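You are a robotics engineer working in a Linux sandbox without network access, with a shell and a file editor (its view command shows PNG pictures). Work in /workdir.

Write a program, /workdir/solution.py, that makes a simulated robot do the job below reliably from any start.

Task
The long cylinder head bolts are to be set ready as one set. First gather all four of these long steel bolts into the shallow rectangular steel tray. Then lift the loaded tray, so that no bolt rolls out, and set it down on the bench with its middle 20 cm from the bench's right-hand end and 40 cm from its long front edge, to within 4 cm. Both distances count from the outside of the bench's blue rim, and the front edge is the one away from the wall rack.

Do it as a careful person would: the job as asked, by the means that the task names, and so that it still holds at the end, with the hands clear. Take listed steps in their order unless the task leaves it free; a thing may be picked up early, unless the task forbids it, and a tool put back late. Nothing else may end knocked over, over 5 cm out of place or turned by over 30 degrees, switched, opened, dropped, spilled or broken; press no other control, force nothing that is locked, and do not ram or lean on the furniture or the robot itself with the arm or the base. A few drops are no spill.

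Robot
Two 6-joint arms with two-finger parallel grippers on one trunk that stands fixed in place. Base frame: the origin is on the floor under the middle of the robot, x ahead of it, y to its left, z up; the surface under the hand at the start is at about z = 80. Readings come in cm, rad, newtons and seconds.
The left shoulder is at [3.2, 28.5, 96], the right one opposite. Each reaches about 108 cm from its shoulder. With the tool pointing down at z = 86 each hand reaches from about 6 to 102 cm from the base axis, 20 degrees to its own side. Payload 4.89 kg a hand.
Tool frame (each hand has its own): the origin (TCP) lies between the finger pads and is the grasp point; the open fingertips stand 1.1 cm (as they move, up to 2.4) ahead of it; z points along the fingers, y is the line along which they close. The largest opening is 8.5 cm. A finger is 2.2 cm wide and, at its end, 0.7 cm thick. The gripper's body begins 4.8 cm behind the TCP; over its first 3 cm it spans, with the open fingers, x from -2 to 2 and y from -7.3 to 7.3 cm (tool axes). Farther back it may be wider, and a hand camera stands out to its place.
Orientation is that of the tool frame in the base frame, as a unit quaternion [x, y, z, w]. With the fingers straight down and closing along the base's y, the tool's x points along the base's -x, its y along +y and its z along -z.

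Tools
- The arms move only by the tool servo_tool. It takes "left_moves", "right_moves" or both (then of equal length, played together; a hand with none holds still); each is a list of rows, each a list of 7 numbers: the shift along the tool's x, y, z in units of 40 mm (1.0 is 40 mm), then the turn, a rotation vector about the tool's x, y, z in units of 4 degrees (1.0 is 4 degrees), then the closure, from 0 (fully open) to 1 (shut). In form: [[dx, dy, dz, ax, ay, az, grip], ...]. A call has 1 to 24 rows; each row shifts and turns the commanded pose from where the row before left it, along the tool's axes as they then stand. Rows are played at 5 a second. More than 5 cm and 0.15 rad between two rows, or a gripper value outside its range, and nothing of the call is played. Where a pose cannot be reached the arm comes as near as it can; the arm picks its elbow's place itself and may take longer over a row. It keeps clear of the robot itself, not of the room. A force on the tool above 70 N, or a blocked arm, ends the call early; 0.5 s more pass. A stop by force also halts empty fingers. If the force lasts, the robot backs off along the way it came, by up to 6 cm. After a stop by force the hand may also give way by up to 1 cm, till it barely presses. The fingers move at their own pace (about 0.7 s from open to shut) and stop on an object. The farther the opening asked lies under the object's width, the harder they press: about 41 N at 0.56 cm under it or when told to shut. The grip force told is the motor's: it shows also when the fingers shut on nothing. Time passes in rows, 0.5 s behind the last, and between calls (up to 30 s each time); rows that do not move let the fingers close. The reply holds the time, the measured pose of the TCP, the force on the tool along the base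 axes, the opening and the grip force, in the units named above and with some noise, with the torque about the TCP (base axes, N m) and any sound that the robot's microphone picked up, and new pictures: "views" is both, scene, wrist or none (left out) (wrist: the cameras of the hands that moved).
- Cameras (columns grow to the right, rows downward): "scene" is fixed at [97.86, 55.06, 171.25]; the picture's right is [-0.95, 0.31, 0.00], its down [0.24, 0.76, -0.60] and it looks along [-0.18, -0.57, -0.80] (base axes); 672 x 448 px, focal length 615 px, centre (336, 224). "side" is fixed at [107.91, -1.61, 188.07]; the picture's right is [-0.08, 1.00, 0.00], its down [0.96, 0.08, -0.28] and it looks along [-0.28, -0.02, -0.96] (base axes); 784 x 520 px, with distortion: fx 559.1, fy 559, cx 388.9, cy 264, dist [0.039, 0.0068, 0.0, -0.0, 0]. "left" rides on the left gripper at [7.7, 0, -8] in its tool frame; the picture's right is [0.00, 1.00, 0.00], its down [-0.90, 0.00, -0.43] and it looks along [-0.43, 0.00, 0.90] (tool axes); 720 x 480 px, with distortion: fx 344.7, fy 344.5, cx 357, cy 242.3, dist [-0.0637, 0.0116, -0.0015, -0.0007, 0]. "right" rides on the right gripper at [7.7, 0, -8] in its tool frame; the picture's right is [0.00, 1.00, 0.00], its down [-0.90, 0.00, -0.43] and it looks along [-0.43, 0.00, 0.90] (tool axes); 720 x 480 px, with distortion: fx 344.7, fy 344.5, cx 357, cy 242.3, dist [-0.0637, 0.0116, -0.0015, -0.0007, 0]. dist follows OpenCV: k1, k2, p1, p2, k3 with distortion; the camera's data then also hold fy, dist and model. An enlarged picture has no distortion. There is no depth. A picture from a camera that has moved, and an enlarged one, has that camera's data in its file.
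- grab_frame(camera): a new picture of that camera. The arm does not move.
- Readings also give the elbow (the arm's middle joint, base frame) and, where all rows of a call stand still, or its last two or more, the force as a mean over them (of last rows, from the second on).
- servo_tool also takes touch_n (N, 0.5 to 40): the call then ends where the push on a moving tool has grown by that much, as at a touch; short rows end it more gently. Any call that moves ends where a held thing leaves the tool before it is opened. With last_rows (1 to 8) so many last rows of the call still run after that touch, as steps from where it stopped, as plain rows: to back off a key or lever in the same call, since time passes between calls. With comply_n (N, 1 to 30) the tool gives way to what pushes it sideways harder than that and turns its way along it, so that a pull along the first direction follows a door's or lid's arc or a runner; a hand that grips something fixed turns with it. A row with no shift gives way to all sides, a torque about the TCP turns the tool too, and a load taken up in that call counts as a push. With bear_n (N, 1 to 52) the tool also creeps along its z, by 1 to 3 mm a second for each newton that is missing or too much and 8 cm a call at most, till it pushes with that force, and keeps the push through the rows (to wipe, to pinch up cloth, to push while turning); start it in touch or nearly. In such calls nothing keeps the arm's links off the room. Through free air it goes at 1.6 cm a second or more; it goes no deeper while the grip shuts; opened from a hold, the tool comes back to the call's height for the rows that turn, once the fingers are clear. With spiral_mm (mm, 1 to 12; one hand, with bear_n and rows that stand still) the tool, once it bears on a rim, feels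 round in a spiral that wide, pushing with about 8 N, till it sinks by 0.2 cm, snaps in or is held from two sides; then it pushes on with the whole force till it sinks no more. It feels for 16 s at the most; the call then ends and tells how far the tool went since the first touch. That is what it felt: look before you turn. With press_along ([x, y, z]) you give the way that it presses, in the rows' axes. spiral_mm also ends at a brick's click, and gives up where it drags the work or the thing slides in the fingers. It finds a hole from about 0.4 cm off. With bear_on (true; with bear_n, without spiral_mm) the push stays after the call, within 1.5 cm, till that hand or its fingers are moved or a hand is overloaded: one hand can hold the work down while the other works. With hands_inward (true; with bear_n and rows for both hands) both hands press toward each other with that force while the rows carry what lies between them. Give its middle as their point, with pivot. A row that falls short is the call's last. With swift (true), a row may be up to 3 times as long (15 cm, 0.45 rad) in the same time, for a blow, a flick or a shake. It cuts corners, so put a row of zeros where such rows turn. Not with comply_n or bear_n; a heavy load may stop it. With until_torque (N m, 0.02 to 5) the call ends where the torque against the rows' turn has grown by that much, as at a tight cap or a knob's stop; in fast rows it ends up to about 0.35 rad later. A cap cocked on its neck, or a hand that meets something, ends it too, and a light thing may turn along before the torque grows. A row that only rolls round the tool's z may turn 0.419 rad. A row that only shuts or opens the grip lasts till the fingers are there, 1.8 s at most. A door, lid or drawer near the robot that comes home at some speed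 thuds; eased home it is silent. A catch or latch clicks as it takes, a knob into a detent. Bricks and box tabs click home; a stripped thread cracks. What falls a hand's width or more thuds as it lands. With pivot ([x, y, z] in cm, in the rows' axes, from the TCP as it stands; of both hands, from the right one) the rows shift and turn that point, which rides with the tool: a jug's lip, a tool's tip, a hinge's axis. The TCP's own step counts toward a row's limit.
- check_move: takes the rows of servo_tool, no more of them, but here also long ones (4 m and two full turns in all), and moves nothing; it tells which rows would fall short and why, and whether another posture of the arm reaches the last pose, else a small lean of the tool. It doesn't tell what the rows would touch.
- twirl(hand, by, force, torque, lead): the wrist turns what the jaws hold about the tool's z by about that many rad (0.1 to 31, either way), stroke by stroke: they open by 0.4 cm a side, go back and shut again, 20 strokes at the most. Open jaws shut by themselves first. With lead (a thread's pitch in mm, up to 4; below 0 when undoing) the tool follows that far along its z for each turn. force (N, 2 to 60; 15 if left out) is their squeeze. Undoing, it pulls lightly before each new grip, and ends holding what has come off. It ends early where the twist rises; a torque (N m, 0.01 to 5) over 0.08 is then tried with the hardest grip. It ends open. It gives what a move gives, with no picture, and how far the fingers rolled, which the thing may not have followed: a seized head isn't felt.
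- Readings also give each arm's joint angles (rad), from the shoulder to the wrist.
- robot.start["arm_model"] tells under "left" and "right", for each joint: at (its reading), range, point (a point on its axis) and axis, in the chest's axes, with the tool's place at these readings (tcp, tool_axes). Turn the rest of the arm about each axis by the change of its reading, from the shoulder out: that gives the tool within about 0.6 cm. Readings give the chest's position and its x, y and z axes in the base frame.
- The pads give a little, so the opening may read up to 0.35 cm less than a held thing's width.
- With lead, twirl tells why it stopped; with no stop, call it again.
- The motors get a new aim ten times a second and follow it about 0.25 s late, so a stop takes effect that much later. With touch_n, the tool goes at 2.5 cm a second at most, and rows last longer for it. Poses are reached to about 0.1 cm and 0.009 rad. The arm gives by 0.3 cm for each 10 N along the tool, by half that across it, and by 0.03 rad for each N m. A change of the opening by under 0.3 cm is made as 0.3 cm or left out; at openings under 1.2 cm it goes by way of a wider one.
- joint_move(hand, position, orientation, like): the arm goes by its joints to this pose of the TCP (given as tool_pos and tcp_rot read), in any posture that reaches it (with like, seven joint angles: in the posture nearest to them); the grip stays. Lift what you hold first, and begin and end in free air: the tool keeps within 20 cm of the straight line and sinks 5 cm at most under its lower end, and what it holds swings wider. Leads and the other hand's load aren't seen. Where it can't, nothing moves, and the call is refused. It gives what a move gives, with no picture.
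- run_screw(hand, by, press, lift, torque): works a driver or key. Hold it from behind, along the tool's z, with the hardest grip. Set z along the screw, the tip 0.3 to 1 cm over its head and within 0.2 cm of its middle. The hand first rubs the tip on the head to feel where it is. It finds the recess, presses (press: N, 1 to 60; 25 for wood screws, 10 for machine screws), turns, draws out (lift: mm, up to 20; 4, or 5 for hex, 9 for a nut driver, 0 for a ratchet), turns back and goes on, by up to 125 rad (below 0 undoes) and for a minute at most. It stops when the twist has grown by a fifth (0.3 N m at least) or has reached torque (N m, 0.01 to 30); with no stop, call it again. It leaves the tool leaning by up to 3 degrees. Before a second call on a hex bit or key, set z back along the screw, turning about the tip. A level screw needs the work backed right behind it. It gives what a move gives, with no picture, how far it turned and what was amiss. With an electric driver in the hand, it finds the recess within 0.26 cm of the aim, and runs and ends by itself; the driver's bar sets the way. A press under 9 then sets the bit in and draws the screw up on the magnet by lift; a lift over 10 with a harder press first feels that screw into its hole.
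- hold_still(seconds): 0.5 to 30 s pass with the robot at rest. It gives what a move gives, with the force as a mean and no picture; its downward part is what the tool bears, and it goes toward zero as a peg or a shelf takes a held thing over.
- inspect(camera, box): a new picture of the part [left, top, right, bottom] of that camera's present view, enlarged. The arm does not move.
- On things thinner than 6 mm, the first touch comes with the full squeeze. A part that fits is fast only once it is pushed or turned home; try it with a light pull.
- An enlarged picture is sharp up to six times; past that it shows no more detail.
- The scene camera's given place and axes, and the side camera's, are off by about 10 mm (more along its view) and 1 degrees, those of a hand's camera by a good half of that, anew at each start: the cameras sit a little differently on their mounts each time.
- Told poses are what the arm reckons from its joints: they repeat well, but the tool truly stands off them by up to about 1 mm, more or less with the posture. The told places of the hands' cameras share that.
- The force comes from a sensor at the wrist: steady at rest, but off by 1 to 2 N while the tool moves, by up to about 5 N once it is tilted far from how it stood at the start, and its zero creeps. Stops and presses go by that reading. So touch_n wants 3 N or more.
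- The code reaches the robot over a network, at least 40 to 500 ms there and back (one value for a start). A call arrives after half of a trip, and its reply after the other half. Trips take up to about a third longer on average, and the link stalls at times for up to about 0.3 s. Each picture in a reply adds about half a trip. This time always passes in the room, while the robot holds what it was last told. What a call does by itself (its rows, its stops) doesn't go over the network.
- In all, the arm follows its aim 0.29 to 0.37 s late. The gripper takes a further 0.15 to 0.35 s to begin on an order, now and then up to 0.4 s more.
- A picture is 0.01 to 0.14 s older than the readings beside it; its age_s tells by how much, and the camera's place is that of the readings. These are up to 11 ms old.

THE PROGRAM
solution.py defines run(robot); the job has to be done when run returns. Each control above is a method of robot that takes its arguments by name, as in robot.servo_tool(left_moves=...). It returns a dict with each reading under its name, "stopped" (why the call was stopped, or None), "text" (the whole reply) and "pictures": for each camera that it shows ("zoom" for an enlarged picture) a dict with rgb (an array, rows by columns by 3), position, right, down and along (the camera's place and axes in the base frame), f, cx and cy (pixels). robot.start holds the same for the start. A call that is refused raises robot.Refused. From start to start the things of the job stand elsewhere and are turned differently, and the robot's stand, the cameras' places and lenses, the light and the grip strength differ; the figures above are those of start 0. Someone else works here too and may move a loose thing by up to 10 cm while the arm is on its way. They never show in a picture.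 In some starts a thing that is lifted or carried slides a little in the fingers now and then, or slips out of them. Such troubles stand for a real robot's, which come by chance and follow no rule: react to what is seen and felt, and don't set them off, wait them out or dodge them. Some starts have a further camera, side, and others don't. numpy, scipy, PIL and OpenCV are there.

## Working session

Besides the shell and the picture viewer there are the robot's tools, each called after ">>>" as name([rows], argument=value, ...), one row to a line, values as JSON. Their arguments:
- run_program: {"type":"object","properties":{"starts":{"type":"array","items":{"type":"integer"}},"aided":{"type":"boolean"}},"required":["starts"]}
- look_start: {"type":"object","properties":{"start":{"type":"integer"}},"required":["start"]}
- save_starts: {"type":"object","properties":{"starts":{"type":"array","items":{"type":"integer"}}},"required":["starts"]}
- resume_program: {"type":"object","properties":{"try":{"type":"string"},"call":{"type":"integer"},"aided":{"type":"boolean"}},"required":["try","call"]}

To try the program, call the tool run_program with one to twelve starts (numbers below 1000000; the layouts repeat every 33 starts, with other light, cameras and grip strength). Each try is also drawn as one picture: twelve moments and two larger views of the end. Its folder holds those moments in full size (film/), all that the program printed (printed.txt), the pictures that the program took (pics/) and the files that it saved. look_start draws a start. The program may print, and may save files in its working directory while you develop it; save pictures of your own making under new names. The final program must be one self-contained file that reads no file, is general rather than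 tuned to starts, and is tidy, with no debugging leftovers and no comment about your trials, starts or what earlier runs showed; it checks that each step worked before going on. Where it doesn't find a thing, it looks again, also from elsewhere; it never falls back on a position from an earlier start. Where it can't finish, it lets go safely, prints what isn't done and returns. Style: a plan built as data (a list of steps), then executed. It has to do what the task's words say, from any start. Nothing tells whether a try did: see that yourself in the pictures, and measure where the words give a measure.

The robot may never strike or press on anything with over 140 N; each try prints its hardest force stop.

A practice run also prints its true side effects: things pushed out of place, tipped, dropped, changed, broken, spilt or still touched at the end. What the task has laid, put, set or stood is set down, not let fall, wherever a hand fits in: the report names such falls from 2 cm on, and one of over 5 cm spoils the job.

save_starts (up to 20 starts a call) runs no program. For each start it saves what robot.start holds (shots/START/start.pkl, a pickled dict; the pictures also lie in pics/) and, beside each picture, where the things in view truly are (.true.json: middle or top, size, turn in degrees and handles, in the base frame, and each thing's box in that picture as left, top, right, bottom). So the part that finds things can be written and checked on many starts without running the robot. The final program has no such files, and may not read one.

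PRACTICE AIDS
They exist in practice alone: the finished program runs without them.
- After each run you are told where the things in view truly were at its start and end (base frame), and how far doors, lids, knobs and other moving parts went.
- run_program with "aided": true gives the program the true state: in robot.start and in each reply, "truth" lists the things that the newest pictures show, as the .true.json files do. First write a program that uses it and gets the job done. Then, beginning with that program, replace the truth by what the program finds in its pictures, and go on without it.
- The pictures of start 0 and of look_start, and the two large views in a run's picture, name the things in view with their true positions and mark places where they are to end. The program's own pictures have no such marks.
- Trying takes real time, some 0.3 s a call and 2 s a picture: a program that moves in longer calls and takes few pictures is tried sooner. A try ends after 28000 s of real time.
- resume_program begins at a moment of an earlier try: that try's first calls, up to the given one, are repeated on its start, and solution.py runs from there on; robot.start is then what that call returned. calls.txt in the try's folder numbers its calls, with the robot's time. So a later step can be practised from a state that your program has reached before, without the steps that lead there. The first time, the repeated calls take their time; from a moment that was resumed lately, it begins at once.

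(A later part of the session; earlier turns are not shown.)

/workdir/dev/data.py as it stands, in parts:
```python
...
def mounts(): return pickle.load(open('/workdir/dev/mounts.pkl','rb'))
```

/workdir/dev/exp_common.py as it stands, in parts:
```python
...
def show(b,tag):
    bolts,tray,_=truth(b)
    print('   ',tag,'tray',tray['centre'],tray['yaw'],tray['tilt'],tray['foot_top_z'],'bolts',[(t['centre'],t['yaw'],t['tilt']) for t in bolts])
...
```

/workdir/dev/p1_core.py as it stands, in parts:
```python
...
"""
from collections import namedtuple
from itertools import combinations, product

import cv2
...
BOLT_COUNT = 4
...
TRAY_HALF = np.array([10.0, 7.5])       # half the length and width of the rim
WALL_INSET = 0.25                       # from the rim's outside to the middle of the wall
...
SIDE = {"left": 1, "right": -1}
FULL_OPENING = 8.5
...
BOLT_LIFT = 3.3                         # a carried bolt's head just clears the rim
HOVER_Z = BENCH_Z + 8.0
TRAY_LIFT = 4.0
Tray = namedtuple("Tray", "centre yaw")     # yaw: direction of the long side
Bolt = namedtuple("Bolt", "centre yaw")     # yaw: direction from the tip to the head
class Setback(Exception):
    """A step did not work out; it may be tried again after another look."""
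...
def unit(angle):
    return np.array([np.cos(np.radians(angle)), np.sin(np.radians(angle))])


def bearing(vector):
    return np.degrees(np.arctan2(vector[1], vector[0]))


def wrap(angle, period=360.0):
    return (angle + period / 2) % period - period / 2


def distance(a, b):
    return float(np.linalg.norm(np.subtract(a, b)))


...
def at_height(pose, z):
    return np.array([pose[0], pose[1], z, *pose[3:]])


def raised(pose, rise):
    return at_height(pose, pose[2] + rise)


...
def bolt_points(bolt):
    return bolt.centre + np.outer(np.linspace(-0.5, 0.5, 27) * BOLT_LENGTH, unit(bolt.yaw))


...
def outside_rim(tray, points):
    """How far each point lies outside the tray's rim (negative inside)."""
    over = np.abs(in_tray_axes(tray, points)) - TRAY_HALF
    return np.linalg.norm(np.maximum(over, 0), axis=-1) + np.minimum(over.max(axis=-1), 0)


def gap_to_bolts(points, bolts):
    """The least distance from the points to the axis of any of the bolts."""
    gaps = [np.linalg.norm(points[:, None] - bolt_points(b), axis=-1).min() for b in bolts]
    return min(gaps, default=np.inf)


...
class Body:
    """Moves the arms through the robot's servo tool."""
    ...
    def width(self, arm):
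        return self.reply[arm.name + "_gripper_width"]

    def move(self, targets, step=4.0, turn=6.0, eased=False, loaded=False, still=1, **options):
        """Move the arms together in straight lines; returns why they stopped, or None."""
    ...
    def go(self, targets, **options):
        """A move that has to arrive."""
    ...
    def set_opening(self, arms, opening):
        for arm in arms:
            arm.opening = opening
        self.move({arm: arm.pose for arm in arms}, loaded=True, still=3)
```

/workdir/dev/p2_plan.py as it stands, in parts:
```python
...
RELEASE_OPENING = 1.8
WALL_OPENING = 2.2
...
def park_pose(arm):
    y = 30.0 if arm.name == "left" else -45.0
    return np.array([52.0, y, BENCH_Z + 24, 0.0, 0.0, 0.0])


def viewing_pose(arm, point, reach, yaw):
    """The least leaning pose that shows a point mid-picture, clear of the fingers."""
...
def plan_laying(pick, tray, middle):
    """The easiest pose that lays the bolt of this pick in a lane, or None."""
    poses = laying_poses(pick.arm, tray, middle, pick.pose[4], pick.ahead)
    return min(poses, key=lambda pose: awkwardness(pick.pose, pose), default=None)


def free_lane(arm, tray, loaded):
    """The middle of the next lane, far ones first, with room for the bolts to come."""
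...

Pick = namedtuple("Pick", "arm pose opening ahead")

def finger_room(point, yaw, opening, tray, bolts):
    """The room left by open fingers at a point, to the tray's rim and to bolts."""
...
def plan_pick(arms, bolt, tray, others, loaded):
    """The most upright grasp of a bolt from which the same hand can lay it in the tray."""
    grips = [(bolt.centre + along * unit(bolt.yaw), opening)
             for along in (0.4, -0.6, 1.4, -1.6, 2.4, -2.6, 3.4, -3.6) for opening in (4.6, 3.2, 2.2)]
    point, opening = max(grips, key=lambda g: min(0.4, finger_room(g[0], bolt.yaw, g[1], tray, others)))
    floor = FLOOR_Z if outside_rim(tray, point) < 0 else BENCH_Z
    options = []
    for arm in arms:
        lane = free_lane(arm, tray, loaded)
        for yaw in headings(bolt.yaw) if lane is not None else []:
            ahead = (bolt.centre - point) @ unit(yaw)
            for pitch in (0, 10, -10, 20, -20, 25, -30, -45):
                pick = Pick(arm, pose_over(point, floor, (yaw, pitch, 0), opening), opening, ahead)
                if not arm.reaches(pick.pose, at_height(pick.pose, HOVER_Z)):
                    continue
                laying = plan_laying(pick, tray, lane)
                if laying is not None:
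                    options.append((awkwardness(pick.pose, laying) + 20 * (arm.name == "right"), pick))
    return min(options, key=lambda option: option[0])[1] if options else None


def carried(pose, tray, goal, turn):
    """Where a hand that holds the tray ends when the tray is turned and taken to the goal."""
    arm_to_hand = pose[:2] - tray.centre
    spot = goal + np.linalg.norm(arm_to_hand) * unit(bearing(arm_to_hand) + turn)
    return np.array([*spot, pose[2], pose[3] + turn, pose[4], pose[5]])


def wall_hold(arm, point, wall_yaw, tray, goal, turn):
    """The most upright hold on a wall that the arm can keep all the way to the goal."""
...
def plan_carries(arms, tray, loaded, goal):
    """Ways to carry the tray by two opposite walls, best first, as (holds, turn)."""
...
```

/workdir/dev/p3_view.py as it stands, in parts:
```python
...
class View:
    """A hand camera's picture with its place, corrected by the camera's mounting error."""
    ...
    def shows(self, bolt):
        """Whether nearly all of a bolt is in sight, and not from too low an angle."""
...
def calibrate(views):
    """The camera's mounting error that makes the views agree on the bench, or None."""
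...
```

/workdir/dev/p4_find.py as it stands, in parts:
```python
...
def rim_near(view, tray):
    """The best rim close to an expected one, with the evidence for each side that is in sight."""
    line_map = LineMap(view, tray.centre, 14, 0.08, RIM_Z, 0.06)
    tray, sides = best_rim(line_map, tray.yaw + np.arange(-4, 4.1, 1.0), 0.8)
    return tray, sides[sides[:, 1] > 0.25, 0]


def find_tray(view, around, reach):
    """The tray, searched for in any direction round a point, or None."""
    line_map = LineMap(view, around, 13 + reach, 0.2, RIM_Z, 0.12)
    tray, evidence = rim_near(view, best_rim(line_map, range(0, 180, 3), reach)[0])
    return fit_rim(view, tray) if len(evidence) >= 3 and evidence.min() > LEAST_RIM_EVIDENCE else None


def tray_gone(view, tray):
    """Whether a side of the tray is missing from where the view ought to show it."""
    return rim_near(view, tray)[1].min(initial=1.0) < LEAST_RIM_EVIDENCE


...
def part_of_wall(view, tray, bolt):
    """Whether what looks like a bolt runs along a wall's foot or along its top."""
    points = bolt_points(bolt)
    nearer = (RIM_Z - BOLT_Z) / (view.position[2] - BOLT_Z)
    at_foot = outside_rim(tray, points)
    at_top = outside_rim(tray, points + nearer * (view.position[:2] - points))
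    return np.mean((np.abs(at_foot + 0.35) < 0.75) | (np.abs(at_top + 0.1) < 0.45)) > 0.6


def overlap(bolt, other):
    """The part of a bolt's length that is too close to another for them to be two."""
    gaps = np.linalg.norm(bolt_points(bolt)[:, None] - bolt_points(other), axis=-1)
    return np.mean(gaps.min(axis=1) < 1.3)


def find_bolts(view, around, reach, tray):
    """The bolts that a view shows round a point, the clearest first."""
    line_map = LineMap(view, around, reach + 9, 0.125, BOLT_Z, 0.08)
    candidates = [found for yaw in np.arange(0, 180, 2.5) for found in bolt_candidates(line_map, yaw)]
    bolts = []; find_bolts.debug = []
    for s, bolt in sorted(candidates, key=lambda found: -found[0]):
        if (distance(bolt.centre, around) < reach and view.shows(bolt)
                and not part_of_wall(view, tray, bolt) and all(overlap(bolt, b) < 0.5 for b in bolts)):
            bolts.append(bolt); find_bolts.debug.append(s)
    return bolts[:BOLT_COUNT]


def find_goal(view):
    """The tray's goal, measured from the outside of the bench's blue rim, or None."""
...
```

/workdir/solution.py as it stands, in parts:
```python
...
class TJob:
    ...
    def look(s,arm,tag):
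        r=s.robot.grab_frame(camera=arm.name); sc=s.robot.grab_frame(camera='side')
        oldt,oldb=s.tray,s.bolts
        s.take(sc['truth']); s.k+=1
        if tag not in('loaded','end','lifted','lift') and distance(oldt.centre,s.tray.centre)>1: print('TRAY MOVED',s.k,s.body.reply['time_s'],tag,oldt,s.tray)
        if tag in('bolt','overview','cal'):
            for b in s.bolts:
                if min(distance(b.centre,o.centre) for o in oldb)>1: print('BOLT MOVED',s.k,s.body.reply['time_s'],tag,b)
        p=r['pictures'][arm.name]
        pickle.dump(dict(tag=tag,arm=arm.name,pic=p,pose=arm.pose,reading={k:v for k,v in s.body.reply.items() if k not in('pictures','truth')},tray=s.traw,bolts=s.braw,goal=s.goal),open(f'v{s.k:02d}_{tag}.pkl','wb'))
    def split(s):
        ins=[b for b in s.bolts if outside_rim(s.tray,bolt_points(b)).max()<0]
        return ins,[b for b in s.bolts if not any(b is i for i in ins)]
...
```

View /workdir/dev/m1.png

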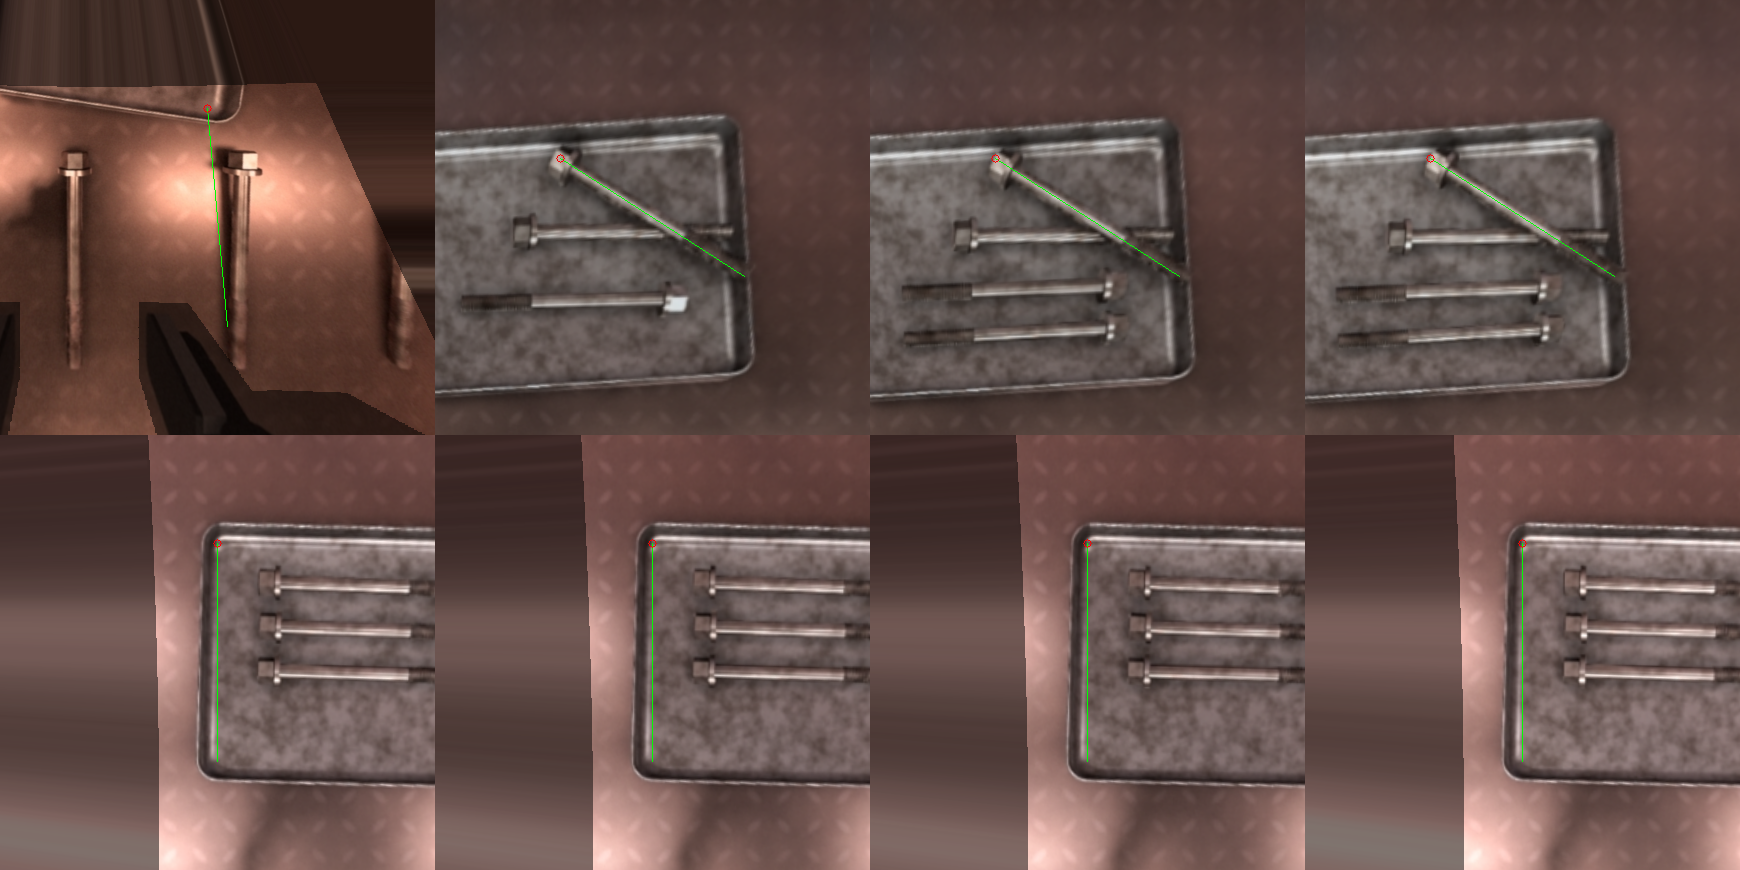

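```bash
cd /workdir/dev; python3 - <<'E'
s=open('p4_find.py').read()
s=s.replace("np.abs(at_foot + 0.35) < 0.75","np.abs(at_foot + 0.5) < 0.9").replace("sides[:, 1] > 0.25","sides[:, 1] > 0.3")
s=s.replace("bolts = []; find_bolts.debug = []","bolts = []").replace("bolts.append(bolt); find_bolts.debug.append(s)","bolts.append(bolt)").replace("for s, bolt in sorted","for _, bolt in sorted")
open('p4_find.py','w').write(s)

s=open('p1_core.py').read()
s=s.replace('''def gap_to_bolts''','''def lies_inside(tray, bolt):
    return outside_rim(tray, bolt_points(bolt)).max() < 0


def gap_to_bolts''')
open('p1_core.py','w').write(s)

s=open('p2_plan.py').read()
s=s.replace('''Pick = namedtuple("Pick", "arm pose opening ahead")''','''Pick = namedtuple("Pick", "arm pose opening ahead room")''')
s=s.replace('''    point, opening = max(grips, key=lambda g: min(0.4, finger_room(g[0], bolt.yaw, g[1], tray, others)))
''','''    rooms = [min(0.4, finger_room(point, bolt.yaw, opening, tray, others)) for point, opening in grips]
    point, opening = grips[np.argmax(rooms)]
''')
s=s.replace("(yaw, pitch, 0), opening), opening, ahead)","(yaw, pitch, 0), opening), opening, ahead, max(rooms))")
s+='''

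def plan_fetch(arms, tray, bolts, spot):
    """The most upright one-handed hold from which the tray slides to a spot, as (arm, pose)."""
    options = []
    for axis, way, along in product((0, 1), (1, -1), (0, -4.5, 4.5)):
        outward = tray.yaw + 90 * axis
        point = tray.centre + way * (TRAY_HALF[axis] - WALL_INSET) * unit(outward) + along * unit(outward + 90)
        room = finger_room(point, outward + 90, WALL_OPENING, None, bolts)
        for arm in arms:
            hold = wall_hold(arm, point, outward + 90, tray, spot, 0)
            if hold is not None:
                options.append((abs(hold[4]) + 2 * abs(along) + 100 * max(0, 0.3 - room), arm, hold))
    return min(options, key=lambda option: option[0])[1:] if options else None
'''
open('p2_plan.py','w').write(s)
E
cat > p5_job.py <<'E'


# ---------------------------------------------------------------- the job

# Poses of the left hand, mirrored for the right one, that show the bench from varied sides.
CALIBRATION_POSES = np.array([[64, 22, 104, 0, -15, 0], [70, 20, 102, -45, -15, 0], [80, 18, 100, -90, -15, 0],
                              [70, 16, 92, -135, -15, 0], [60, 16, 92, -45, 0, 0]], float)
# Where to look, one after the other: the hand, the point on the bench, the distance, the heading.
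CORNER_LOOKOUTS = [("right", (60, -24), 40, 0), ("right", (56, -32), 44, 30), ("right", (54, -14), 46, 60)]
BENCH_LOOKOUTS = [("left", (77, 0), 43, 0), ("left", (92, 6), 40, -90), ("left", (74, 12), 36, -45),
                  ("right", (78, -16), 40, 0), ("right", (90, -10), 36, 80), ("left", (62, 0), 38, -90)]
EASY_REACH = (78, -22), (97, 14)        # corners of the area to which a stray tray is drawn
GOAL_TOLERANCE = 2.0


class Job:
    """What is known about the bench, and the actions and checks of the plan."""

    def __init__(self, robot):
        self.robot, self.body = robot, Body(robot)
        self.arms = list(self.body.arms.values())
        self.mounts = {}
        self.goal = self.tray = self.doubted_tray = None
        self.bolts = []
        self.stowed = 0                 # bolts left in the tray, whether they show or not
        self.surveyed = self.lifted = False
        self.grip_heights = {}

    # ---- hands

    def holds(self, arm):
        return arm.opening == 0 and self.body.width(arm) > 0.12

    def rise(self, arms):
        low = {arm: at_height(arm.pose, HOVER_Z) for arm in arms if arm.pose[2] < HOVER_Z - 1}
        if low:
            self.body.go(low, step=2.5)

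    def park(self, arm):
        if distance(arm.pose[:3], park_pose(arm)[:3]) > 2:
            self.rise([arm])
            self.body.go({arm: park_pose(arm)})

    def bring(self, arm, pose):
        """Take an empty hand to a pose above the things, with the other hand out of its way."""
        self.park(next(other for other in self.arms if other is not arm))
        self.rise([arm])
        self.body.go({arm: pose})

    def grip(self, holds, widths):
        """Lower the open hands, shut them and make sure that each has what it came for."""
        self.body.move(holds, step=1.5, touch_n=8)
        if any(arm.pose[2] > hold[2] + 0.35 for arm, hold in holds.items()):
            raise Setback("a finger met something on its way down")
        self.grip_heights = {arm: hold[2] for arm, hold in holds.items()}
        self.body.set_opening(holds, 0)
        if not all(widths[0] < self.body.width(arm) < widths[1] for arm in holds):
            raise Setback("the fingers missed")

    def carry(self, targets, step):
        self.body.go(targets, step=step, eased=True, loaded=True)
        if not all(self.holds(arm) for arm in targets):
            raise Setback("the load slipped out")

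    def lower(self, arms, touch):
        """Bring loaded hands down to where they gripped, or until the load rests on something."""
        high = {arm: at_height(arm.pose, self.grip_heights[arm] - 0.1) for arm in arms
                if self.holds(arm) and arm.pose[2] > self.grip_heights[arm] + 0.2}
        if high:
            self.body.move(high, step=1, touch_n=touch, loaded=True)

    def let_go(self):
        """Set down whatever is held, open the fingers a little and draw them out upward."""
        shut = [arm for arm in self.arms if arm.opening == 0]
        if len(shut) > 1:
            self.lower(shut, touch=14)
        for arm in shut:
            self.lower([arm], touch=6)
        if shut:
            self.body.set_opening(shut, RELEASE_OPENING + max(0, self.body.width(shut[0]) - 1))
        self.rise(self.arms)

    # ---- looking

    def look(self, arm):
        picture = self.robot.grab_frame(camera=arm.name)["pictures"][arm.name]
        return View(picture, self.mounts.get(arm, np.zeros(6)), arm.pose, self.body.width(arm), self.holds(arm))

    def look_at(self, name, point, reach, yaw):
        arm = self.body.arms[name]
        self.rise([arm])
        arm.opening = FULL_OPENING
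        self.bring(arm, viewing_pose(arm, np.array(point, float), reach, yaw))
        return self.look(arm)

    def note_tray(self, tray):
        """Take over the tray's new place; the bolts in it have moved with it."""
        if self.tray:
            turn = wrap(tray.yaw - self.tray.yaw, 180)
            self.bolts = [Bolt(moved_along(bolt.centre, self.tray, tray.centre, turn), bolt.yaw + turn)
                          if lies_inside(self.tray, bolt) else bolt for bolt in self.bolts]
        self.tray = tray

    def note_bolts(self, view, around, reach):
        """Take over what a view shows round a point, and keep what it cannot show."""
        found = find_bolts(view, around, reach, self.tray)
        kept = [bolt for bolt in self.bolts
                if (distance(bolt.centre, around) > reach - 1 or not view.shows(bolt))
                and all(overlap(bolt, other) < 0.5 for other in found)]
        self.bolts = found + kept
        return found

    def inspect_tray(self, arm, yaw):
        """Look straight into the tray for its exact place and the bolts in and beside it."""
        view = self.look_at(arm.name, self.tray.centre, 34, yaw)
        tray = find_tray(view, self.tray.centre, 12)
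        if tray is None:
            raise Setback("the tray is not where it was")
        self.note_tray(tray)
        self.note_bolts(view, tray.centre, 13)

    def confirm_tray(self, arm):
        """Make sure that the tray is still there. A doubt that a survey has settled is not raised twice."""
        if self.doubted_tray and distance(self.doubted_tray.centre, self.tray.centre) < 0.5:
            return
        if tray_gone(self.look(arm), self.tray):
            self.doubted_tray = self.tray
            raise Setback("the tray has been moved")

    def loaded(self):
        return [bolt for bolt in self.bolts if lies_inside(self.tray, bolt)]

    def loose(self):
        """The bolts that are not yet in the tray: any on its rim first, then from the left."""
        loose = [bolt for bolt in self.bolts if not lies_inside(self.tray, bolt)]
        return sorted(loose, key=lambda b: (outside_rim(self.tray, bolt_points(b)).min() > 0, -b.centre[1]))

    def pick_for(self, bolt):
        others = [other for other in self.bolts if other is not bolt]
        return plan_pick(self.arms, bolt, self.tray, others, [b for b in self.loaded() if b is not bolt])

    def askew(self):
        """The bolts that lie crosswise in the tray and can be taken up, the worst first."""
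        def slant(bolt):
            return abs(wrap(bolt.yaw - self.tray.yaw, 180))

        crosswise = sorted((bolt for bolt in self.loaded() if slant(bolt) > 15), key=slant, reverse=True)
        return [bolt for bolt in crosswise if (pick := self.pick_for(bolt)) and pick.room > 0]

    # ---- checks

    def cameras_calibrated(self):
        return len(self.mounts) == len(self.arms)

    def goal_known(self):
        return self.goal is not None

    def things_known(self):
        return self.surveyed

    def tray_in_reach(self):
        bolts_reached = all(self.pick_for(bolt) for bolt in self.loose()[:1])
        return bolts_reached and bool(plan_carries(self.arms, self.tray, [], self.goal))

    def bolts_straight(self):
        return self.lifted or not self.askew()

    def tray_holds(self, count):
        return len(self.loose()) <= BOLT_COUNT - count

    def tray_at_goal(self):
        return self.lifted and distance(self.tray.centre, self.goal) < GOAL_TOLERANCE

    def hands_clear(self):
        return all(arm.opening > 0 and arm.pose[2] > HOVER_Z + 5 for arm in self.arms)

    # ---- actions

    def calibrate_cameras(self, attempt):
        views = {arm: [] for arm in self.arms if arm not in self.mounts}
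        for pose in CALIBRATION_POSES + attempt * np.array([-3, 1, -1, 0, 0, 0]):
            self.body.go({arm: pose * [1, SIDE[arm.name], 1, SIDE[arm.name], 1, 1] for arm in self.arms})
            for arm in views:
                views[arm].append(self.look(arm))
        for arm in views:
            mount = calibrate(views[arm])
            if mount is not None:
                self.mounts[arm] = mount

    def measure_goal(self, attempt):
        self.goal = find_goal(self.look_at(*CORNER_LOOKOUTS[attempt]))

    def survey(self, attempt):
        """Look over the bench from one place after another until all the things are found."""
        self.tray, self.bolts, views = None, [], []
        for name, point, reach, yaw in BENCH_LOOKOUTS:
            view = self.look_at(name, point, reach - 3 * attempt, yaw - 10 * attempt * SIDE[name])
            views.append((view, np.array(point, float)))
            tray = self.tray or find_tray(view, np.array(point, float), 30)
            if tray is None:
                continue
            self.note_tray(tray)
            while views:
                self.note_bolts(*views.pop(0), 30)
            if self.loaded() or self.stowed or len(self.bolts) != BOLT_COUNT:
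                arm = self.body.arms["left" if tray.centre[1] > -5 else "right"]
                self.inspect_tray(arm, -60 * SIDE[arm.name])
            if len(self.bolts) == BOLT_COUNT:
                break
        if self.tray is None:
            raise Setback("the tray is nowhere to be seen")
        if len(self.loose()) + max(self.stowed, len(self.loaded())) < BOLT_COUNT:
            raise Setback("a bolt is nowhere to be seen")
        self.surveyed = True

    def fetch_tray(self, attempt):
        """Slide a tray that stands too far off to where both hands reach it."""
        spot = np.clip(self.tray.centre, *(np.array(EASY_REACH) - [2 * attempt, 0]))
        fetch = plan_fetch(self.arms, self.tray, self.bolts, spot)
        if fetch is None or distance(spot, self.tray.centre) < 1:
            raise Setback("a thing lies out of reach")
        arm, hold = fetch
        arm.opening = WALL_OPENING
        self.bring(arm, at_height(hold, HOVER_Z))
        self.grip({arm: hold}, WALL_WIDTHS)
        self.carry({arm: carried(hold, self.tray, spot, 0)}, step=1)
        self.let_go()
        self.surveyed = False

    def take_up(self, bolt):
        """Look at a bolt from close by, then grip and lift it; returns the pick."""
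        for _ in range(3):
            pick = self.pick_for(bolt)
            if pick is None:
                raise Setback("a bolt lies out of reach")
            self.rise([pick.arm])
            pick.arm.opening = FULL_OPENING
            self.bring(pick.arm, at_height(pick.pose, HOVER_Z))
            seen = find_bolts(self.look(pick.arm), bolt.centre, 3, self.tray)
            if not seen:
                raise Setback("a bolt is not where it was")
            better = max(seen, key=lambda other: overlap(other, bolt))
            self.bolts = [better if other is bolt else other for other in self.bolts]
            bolt, first, pick = better, pick, self.pick_for(better)
            if pick and pick.arm is first.arm and abs(pick.pose[3] - first.pose[3]) < 20:
                break
        else:
            raise Setback("no grasp of a bolt was found")
        pick.arm.opening = pick.opening
        self.body.go({pick.arm: at_height(pick.pose, HOVER_Z)}, still=2)
        self.grip({pick.arm: pick.pose}, BOLT_WIDTHS)
        self.bolts = [other for other in self.bolts if other is not bolt]
        self.stowed = len(self.loaded()) if lies_inside(self.tray, bolt) else max(self.stowed, len(self.loaded()))
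        self.carry({pick.arm: raised(pick.pose, BOLT_LIFT)}, step=1.2)
        return pick

    def lay_down(self, pick):
        """Lay the held bolt in the next free lane; if that is blocked, take it back."""
        arm = pick.arm
        laying = plan_laying(pick, self.tray, free_lane(arm, self.tray, self.loaded()))
        over = at_height(laying, laying[2] + BOLT_LIFT - 0.3)
        try:
            self.carry({arm: over - [*(4 * unit(laying[3])), 0, 0, 0, 0]}, step=3)
            self.confirm_tray(arm)
            self.carry({arm: over}, step=2)
            self.body.move({arm: laying}, step=1, touch_n=6)
            if self.holds(arm) and arm.pose[2] > laying[2] + 1.4:
                raise Setback("the bolt met something above the tray's floor")
        except Setback:
            if self.holds(arm):
                self.carry({arm: at_height(arm.pose, over[2])}, step=1.2)
                self.carry({arm: raised(pick.pose, BOLT_LIFT)}, step=3)
            raise
        finally:
            self.stowed += int(outside_rim(self.tray, arm.pose[:2]) < 0)
        self.body.set_opening([arm], RELEASE_OPENING)

    def load(self, bolt):
        pick = self.take_up(bolt)
        self.lay_down(pick)
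        self.inspect_tray(pick.arm, pick.arm.pose[3])
        self.surveyed = len(self.bolts) == BOLT_COUNT

    def straighten_bolt(self, attempt):
        self.load(self.askew()[0])

    def load_bolt(self, attempt):
        self.load(self.loose()[0])

    def carry_tray(self, attempt):
        """Take the tray by two opposite walls, lift it level and set it down at the goal."""
        ways = plan_carries(self.arms, self.tray, self.loaded(), self.goal)
        holds, turn = ways[self.failed_holds % len(ways)]
        self.rise(self.arms)
        for arm in sorted(self.arms, key=lambda arm: distance(arm.pose[:2], self.tray.centre)):
            arm.opening = WALL_OPENING
            self.body.go({arm: raised(holds[arm], 5)})
        self.confirm_tray(self.arms[0])
        self.failed_holds += 1
        self.grip(holds, WALL_WIDTHS)
        self.failed_holds = 0
        self.carry({arm: raised(hold, TRAY_LIFT) for arm, hold in holds.items()}, step=1)
        self.lifted = True
        self.carry({arm: raised(carried(hold, self.tray, self.goal, turn), TRAY_LIFT)
                    for arm, hold in holds.items()}, step=3)
        self.let_go()
        self.note_tray(Tray(self.goal, self.tray.yaw + turn))
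        self.inspect_tray(self.body.arms["right"], 0)
        self.surveyed = len(self.loaded()) == BOLT_COUNT

    def clear_hands(self, attempt):
        self.let_go()
        for arm in self.arms:
            self.park(arm)

    def recover(self):
        """After a setback: leave everything lying safely, to be looked for afresh."""
        self.surveyed = False
        try:
            self.let_go()
        except (Setback, self.robot.Refused) as trouble:
            print(f"While letting go: {trouble}")


Step = namedtuple("Step", "name is_done action tries optional", defaults=[False])


def make_plan(job):
    return [
        Step("calibrate the hand cameras", job.cameras_calibrated, job.calibrate_cameras, 3),
        Step("measure the goal from the bench's rim", job.goal_known, job.measure_goal, len(CORNER_LOOKOUTS)),
        Step("find the tray and the bolts", job.things_known, job.survey, 3),
        Step("bring the tray within reach", job.tray_in_reach, job.fetch_tray, 4),
        Step("straighten the bolts in the tray", job.bolts_straight, job.straighten_bolt, 4, optional=True),
        *(Step(f"lay bolt {count} in the tray", partial(job.tray_holds, count), job.load_bolt, 15)
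          for count in range(1, BOLT_COUNT + 1)),
        Step("carry the tray to its place", job.tray_at_goal, job.carry_tray, 20),
        Step("clear the hands", job.hands_clear, job.clear_hands, 2),
    ]


def execute(plan, job):
    """Keep working on the first step whose check fails; returns the steps left undone."""
    attempts = dict.fromkeys(plan, 0)
    while True:
        for step in plan:
            if step.is_done():
                attempts[step] = 0
            elif attempts[step] < step.tries:
                break
            elif not step.optional:
                return plan[plan.index(step):]
        else:
            return []
        try:
            step.action(attempts[step])
        except (Setback, job.robot.Refused) as trouble:
            print(f"Setback in '{step.name}': {trouble}")
            job.recover()
        attempts[step] += 1


def run(robot):
    job = Job(robot)
    undone = execute(make_plan(job), job)
    if undone:
        job.recover()
        print("Not done: " + "; ".join(step.name for step in undone if not step.optional))
    else:
        print(f"Done: the loaded tray stands {distance(job.tray.centre, job.goal):.1f} cm from its place.")
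E
python3 - <<'E'
s=open('p5_job.py').read()
s=s.replace("        self.surveyed = self.lifted = False\n","        self.failed_holds = 0\n        self.surveyed = self.lifted = False\n")
s=s.replace("GOAL_TOLERANCE = 2.0\n","GOAL_TOLERANCE = 2.0\nBOLT_WIDTHS, WALL_WIDTHS = (0.65, 1.3), (0.12, 0.6)     # what the gripper reads on these\n")
open('p5_job.py','w').write(s)
s=open('p1_core.py').read()
s=s.replace("from collections import namedtuple\n","from collections import namedtuple\nfrom functools import partial\n")
s=s.replace('''def lies_inside''','''def moved_along(point, tray, centre, turn):
    """Where a point of the tray ends when the tray is turned and taken to a new centre."""
    offset = point - tray.centre
    return centre + np.linalg.norm(offset) * unit(bearing(offset) + turn)


def lies_inside''')
open('p1_core.py','w').write(s)
s=open('p2_plan.py').read()
s=s.replace('''    arm_to_hand = pose[:2] - tray.centre
    spot = goal + np.linalg.norm(arm_to_hand) * unit(bearing(arm_to_hand) + turn)
    return np.array([*spot, pose[2], pose[3] + turn, pose[4], pose[5]])''','''    return np.array([*moved_along(pose[:2], tray, goal, turn), pose[2], pose[3] + turn, *pose[4:]])''')
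open('p2_plan.py','w').write(s)
E
cat > harness.py <<'E'


# ======================= development harness (not part of the final program)
import pickle, time as _time, builtins, traceback
_LOG = open('log.txt', 'w')
_S = dict(k=0, job=None, act='')
def log(*a):
    job = _S['job']; t = job.body.reply.get('time_s', 0) if job else 0
    _LOG.write(f'{t:6.1f} ' + ' '.join(str(x) for x in a) + '\n'); _LOG.flush()
def print(*a):
    log(*a); builtins.print(' '.join(str(x) for x in a)[:110])
np.set_printoptions(precision=2, suppress=True, linewidth=200)
def _fmt(job):
    t = job.tray
    return (f'tray {t.centre} {t.yaw:.1f} ' if t else 'no tray ') + ' '.join(f'({b.centre[0]:.1f},{b.centre[1]:.1f},{b.yaw:.0f}{"i" if t and lies_inside(t,b) else ""})' for b in job.bolts) + f' stowed {job.stowed}'
_look = Job.look
def _look2(self, arm):
    v = _look(self, arm); _S['k'] += 1
    import sys
    tag = sys._getframe(1).f_code.co_name
    if tag == 'look_at': tag = sys._getframe(2).f_code.co_name
    pickle.dump(dict(tag=tag, arm=arm.name, pic=v.picture, pose=arm.pose, width=self.body.width(arm), holding=self.holds(arm), mount=self.mounts.get(arm, np.zeros(6)),
                     tray=tuple(self.tray) if self.tray else None, bolts=[tuple(b) for b in self.bolts]), open(f'v{_S["k"]:03d}_{tag}.pkl', 'wb'))
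    log('  look', _S['k'], tag, arm.name, arm.pose)
    return v
Job.look = _look2
_move = Body.move
def _move2(self, targets, *a, **k):
    r = _move(self, targets, *a, **k)
    if r or k.get('touch_n'): log('  move', [(arm.name, (arm.pose - t)[:3], self.width(arm)) for arm, t in targets.items()], (r or '')[:90])
    return r
Body.move = _move2
def _wrap(name):
    f = getattr(Job, name)
    def g(self, *a):
        _S['job'] = self; log(name, *[x for x in a if isinstance(x, int)]); c = _time.process_time()
        try: return f(self, *a)
        finally:
            if name == 'calibrate_cameras': log('   ->', {arm.name: m for arm, m in self.mounts.items()}, round(_time.process_time() - c, 1))
            elif name == 'measure_goal': log('   ->', self.goal)
            else: log('   ->', _fmt(self), 'cpu', round(_time.process_time() - c, 1))
    setattr(Job, name, g)
for _n in 'calibrate_cameras measure_goal survey fetch_tray straighten_bolt load_bolt carry_tray clear_hands'.split(): _wrap(_n)
E
cat > build.sh <<'E'
#!/bin/bash
cd /workdir/dev
cat p1_core.py p2_plan.py p3_view.py p4_find.py p5_job.py "$@" > ../solution.py
python3 -c "import ast;ast.parse(open('../solution.py').read())"; wc -l ../solution.py
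E
chmod +x build.sh; ./build.sh harness.py
```

```text
1174 ../solution.py
```

>>> run_program(starts=[0,1])

```text
start 0: the program ran to its end; ended at 203 s after 92 calls; force stops 0; side effects: none; picture: runs/008_start0/film.png
truly, at the start (base frame, cm): cylinder head bolt middle [73.5, 14.0, 80.7], turned -90.0 degrees; cam cap tray top [91.6, 8.1, 80.3], turned 77.0 degrees; cylinder head bolt middle [73.5, 4.0, 80.7], turned -90.0 degrees; cylinder head bolt middle [73.5, -6.0, 80.7], turned -90.0 degrees; cylinder head bolt middle [73.5, -16.0, 80.7], turned -90.0 degrees; cam cap tray middle [91.6, 8.1, 81.1], turned 77.0 degrees; far end of the workbench top [85.0, -1.0, 80.0], turned -90.0 degrees
truly, at the end (base frame, cm): cylinder head bolt middle [93.2, -18.1, 81.1], turned -13.0 degrees; cam cap tray top [89.1, -16.9, 80.3], turned 77.0 degrees; cylinder head bolt middle [90.4, -17.5, 81.1], turned -13.0 degrees; cylinder head bolt middle [87.9, -16.9, 81.1], turned -13.0 degrees; cylinder head bolt middle [85.2, -16.1, 81.1], turned -13.0 degrees; cam cap tray middle [89.1, -16.9, 81.1], turned 77.0 degrees; far end of the workbench top [85.0, -1.0, 80.0], turned -90.0 degrees; socket middle [110.0, -26.0, 81.4], turned -90.0 degrees
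Done: the loaded tray stands 0.2 cm from its place.

start 1: the program ran to its end; ended at 205 s after 91 calls; force stops 0; side effects: none; picture: runs/008_start1/film.png
truly, at the start (base frame, cm): cylinder head bolt middle [73.5, 14.0, 80.7], turned -90.0 degrees; cam cap tray top [90.8, 10.4, 80.3], turned -85.0 degrees; cylinder head bolt middle [73.5, 4.0, 80.7], turned -90.0 degrees; cylinder head bolt middle [73.5, -6.0, 80.7], turned -90.0 degrees; cylinder head bolt middle [73.5, -16.0, 80.7], turned -90.0 degrees; cam cap tray middle [90.8, 10.4, 81.1], turned -85.0 degrees; far end of the workbench top [85.0, -1.0, 80.0], turned -90.0 degrees
truly, at the end (base frame, cm): cylinder head bolt middle [93.2, -16.1, 81.1], turned -175.0 degrees; cam cap tray top [88.9, -16.9, 80.3], turned -85.0 degrees; cylinder head bolt middle [90.6, -16.6, 81.1], turned -175.0 degrees; cylinder head bolt middle [87.7, -16.8, 81.1], turned -175.0 degrees; cylinder head bolt middle [84.9, -17.0, 81.1], turned -175.0 degrees; cam cap tray middle [88.9, -16.9, 81.1], turned -85.0 degrees; far end of the workbench top [85.0, -1.0, 80.0], turned -90.0 degrees; socket middle [110.0, -26.0, 81.4], turned -90.0 degrees
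Done: the loaded tray stands 0.1 cm from its place.
```

```bash
cd /workdir; ls runs | tail -3; cut -c1-210 runs/008_start0/log.txt; cat runs/008_start0/printed.txt; wc -l solution.py
```

```text
007_start9
008_start0
008_start1
   0.0 calibrate_cameras 0
   1.6   look 1 calibrate_cameras left [ 63.99  22.02 104.    -0.03 -14.98  -0.04]
   1.6   look 2 calibrate_cameras right [ 64.   -22.01 104.     0.   -15.02   0.  ]
   4.8   look 3 calibrate_cameras left [ 70.01  20.02 101.99 -44.97 -14.92  -0.04]
   4.8   look 4 calibrate_cameras right [ 70.   -20.   101.99  45.04 -15.11  -0.03]
   7.8   look 5 calibrate_cameras left [ 79.99  18.    99.99 -90.   -15.11  -0.02]
   7.8   look 6 calibrate_cameras right [ 80.01 -17.99 100.02  89.97 -15.06   0.02]
  10.9   look 7 calibrate_cameras left [  70.01   15.99   92.   -134.96  -15.07   -0.04]
  10.9   look 8 calibrate_cameras right [ 70.   -15.99  92.02 134.94 -15.01  -0.01]
  15.6   look 9 calibrate_cameras left [ 59.99  15.99  92.   -45.01   0.06  -0.05]
  15.6   look 10 calibrate_cameras right [ 60.01 -16.01  91.98  45.01   0.1    0.07]
  15.6    -> {'left': array([ 0.22,  0.  ,  0.28,  0.14,  0.02, -0.02]), 'right': array([ 0.22,  0.12,  0.1 , -0.49, -0.14,  0.28])} 2.9
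  15.6 measure_goal 0
  24.0   look 11 measure_goal right [ 64.86 -24.01 108.59  -0.06 -14.    -0.04]
  24.0    -> [ 88.82 -16.98]
  24.0 survey 0
  29.6   look 12 survey left [ 74.65   4.23 111.57   0.02  -1.04  -7.58]
  29.6    -> tray [91.41  8.01] 77.0 (73.2,-6.0,0) (73.3,-16.0,-2) (73.9,4.1,0) (73.8,13.9,0) stowed 0 cpu 6.6
  29.6 load_bolt 0
  38.4   look 13 take_up left [74.16 13.87 88.02  0.    0.03  0.  ]
  44.6   move [('left', array([-0.  , -0.  ,  0.01]), 4.64)] 
  53.9   look 14 confirm_tray left [ 94.69   3.56  84.42  77.     0.   -15.  ]
  58.3   move [('left', array([ 0.02, -0.01, -0.02]), 0.93)] 
  64.0   look 15 inspect_tray left [ 88.89  14.19 102.12  76.99 -15.42  -9.89]
  64.0    -> tray [91.42  8.09] 77.0 (95.5,6.8,75i) (73.2,-6.0,0) (73.3,-16.0,-2) (73.9,4.1,0) stowed 1 cpu 3.6
  64.0 load_bolt 0
  70.2   look 16 take_up left [74.27  4.13 88.    0.07 -0.03 -0.03]
  76.3   move [('left', array([ 0.01, -0.01,  0.01]), 4.64)] 
  85.7   look 17 confirm_tray left [ 91.97   4.27  84.29  77.     0.   -10.  ]
  90.1   move [('left', array([ 0.01, -0.05,  0.02]), 0.93)] 
  95.6   look 18 inspect_tray left [ 88.91  14.28 102.13  76.95 -15.44  -9.82]
  95.6    -> tray [91.41  8.09] 77.0 (92.8,7.3,78i) (95.5,6.9,75i) (73.2,-6.0,0) (73.3,-16.0,-2) stowed 2 cpu 3.5
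  95.6 load_bolt 0
 101.6   look 19 take_up left [73.64 -6.01 88.01  0.    0.    0.  ]
 107.7   move [('left', array([ 0.01, -0.02, -0.01]), 4.64)] 
 117.2   look 20 confirm_tray left [89.43  4.86 84.16 77.    0.   -5.  ]
 121.7   move [('left', array([ 0.02, -0.03,  0.01]), 0.93)] 
 127.2   look 21 inspect_tray left [ 88.91  14.29 102.13  76.89 -15.4   -9.9 ]
 127.2    -> tray [91.4   8.09] 77.0 (95.4,6.7,75i) (92.8,7.4,78i) (90.2,8.0,78i) (73.3,-16.0,-2) stowed 3 cpu 3.5
 127.2 load_bolt 0
 133.2   look 22 take_up left [ 73.71 -16.01  88.    -2.47   0.     0.  ]
 139.3   move [('left', array([-0.  , -0.  ,  0.01]), 4.64)] 
 148.8   look 23 confirm_tray left [86.89  5.43 84.02 77.    0.    0.  ]
 153.2   move [('left', array([-0.02,  0.01,  0.04]), 0.93)] 
 158.8   look 24 inspect_tray left [ 88.86  14.3  102.1   77.14 -15.5   -9.95]
 158.8    -> tray [91.41  8.03] 77.0 (92.8,7.3,78i) (90.2,7.9,78i) (87.5,8.8,78i) (95.5,6.8,75i) stowed 4 cpu 3.4
 158.8 carry_tray 0
 172.8   look 25 confirm_tray left [ 93.6   17.54  86.37 -13.05  20.01   0.03]
 176.2   move [('left', array([ 0.  ,  0.  , -0.01]), 2.15), ('right', array([-0.01,  0.02,  0.  ]), 2.2)] 
 187.4   move [('left', array([0., 0., 0.]), 0.32), ('right', array([0., 0., 0.]), 0.29)] 
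 202.8   look 26 inspect_tray right [ 87.96 -18.71 103.01   0.04   0.39   4.27]
 202.8    -> tray [ 89.03 -17.12] 77.0 (87.9,-17.1,78i) (90.4,-17.7,78i) (85.1,-16.3,78i) (93.1,-18.3,75i) stowed 4 cpu 3.0
 202.8 Done: the loaded tray stands 0.2 cm from its place.
Done: the loaded tray stands 0.2 cm from its place.
1174 solution.py
```

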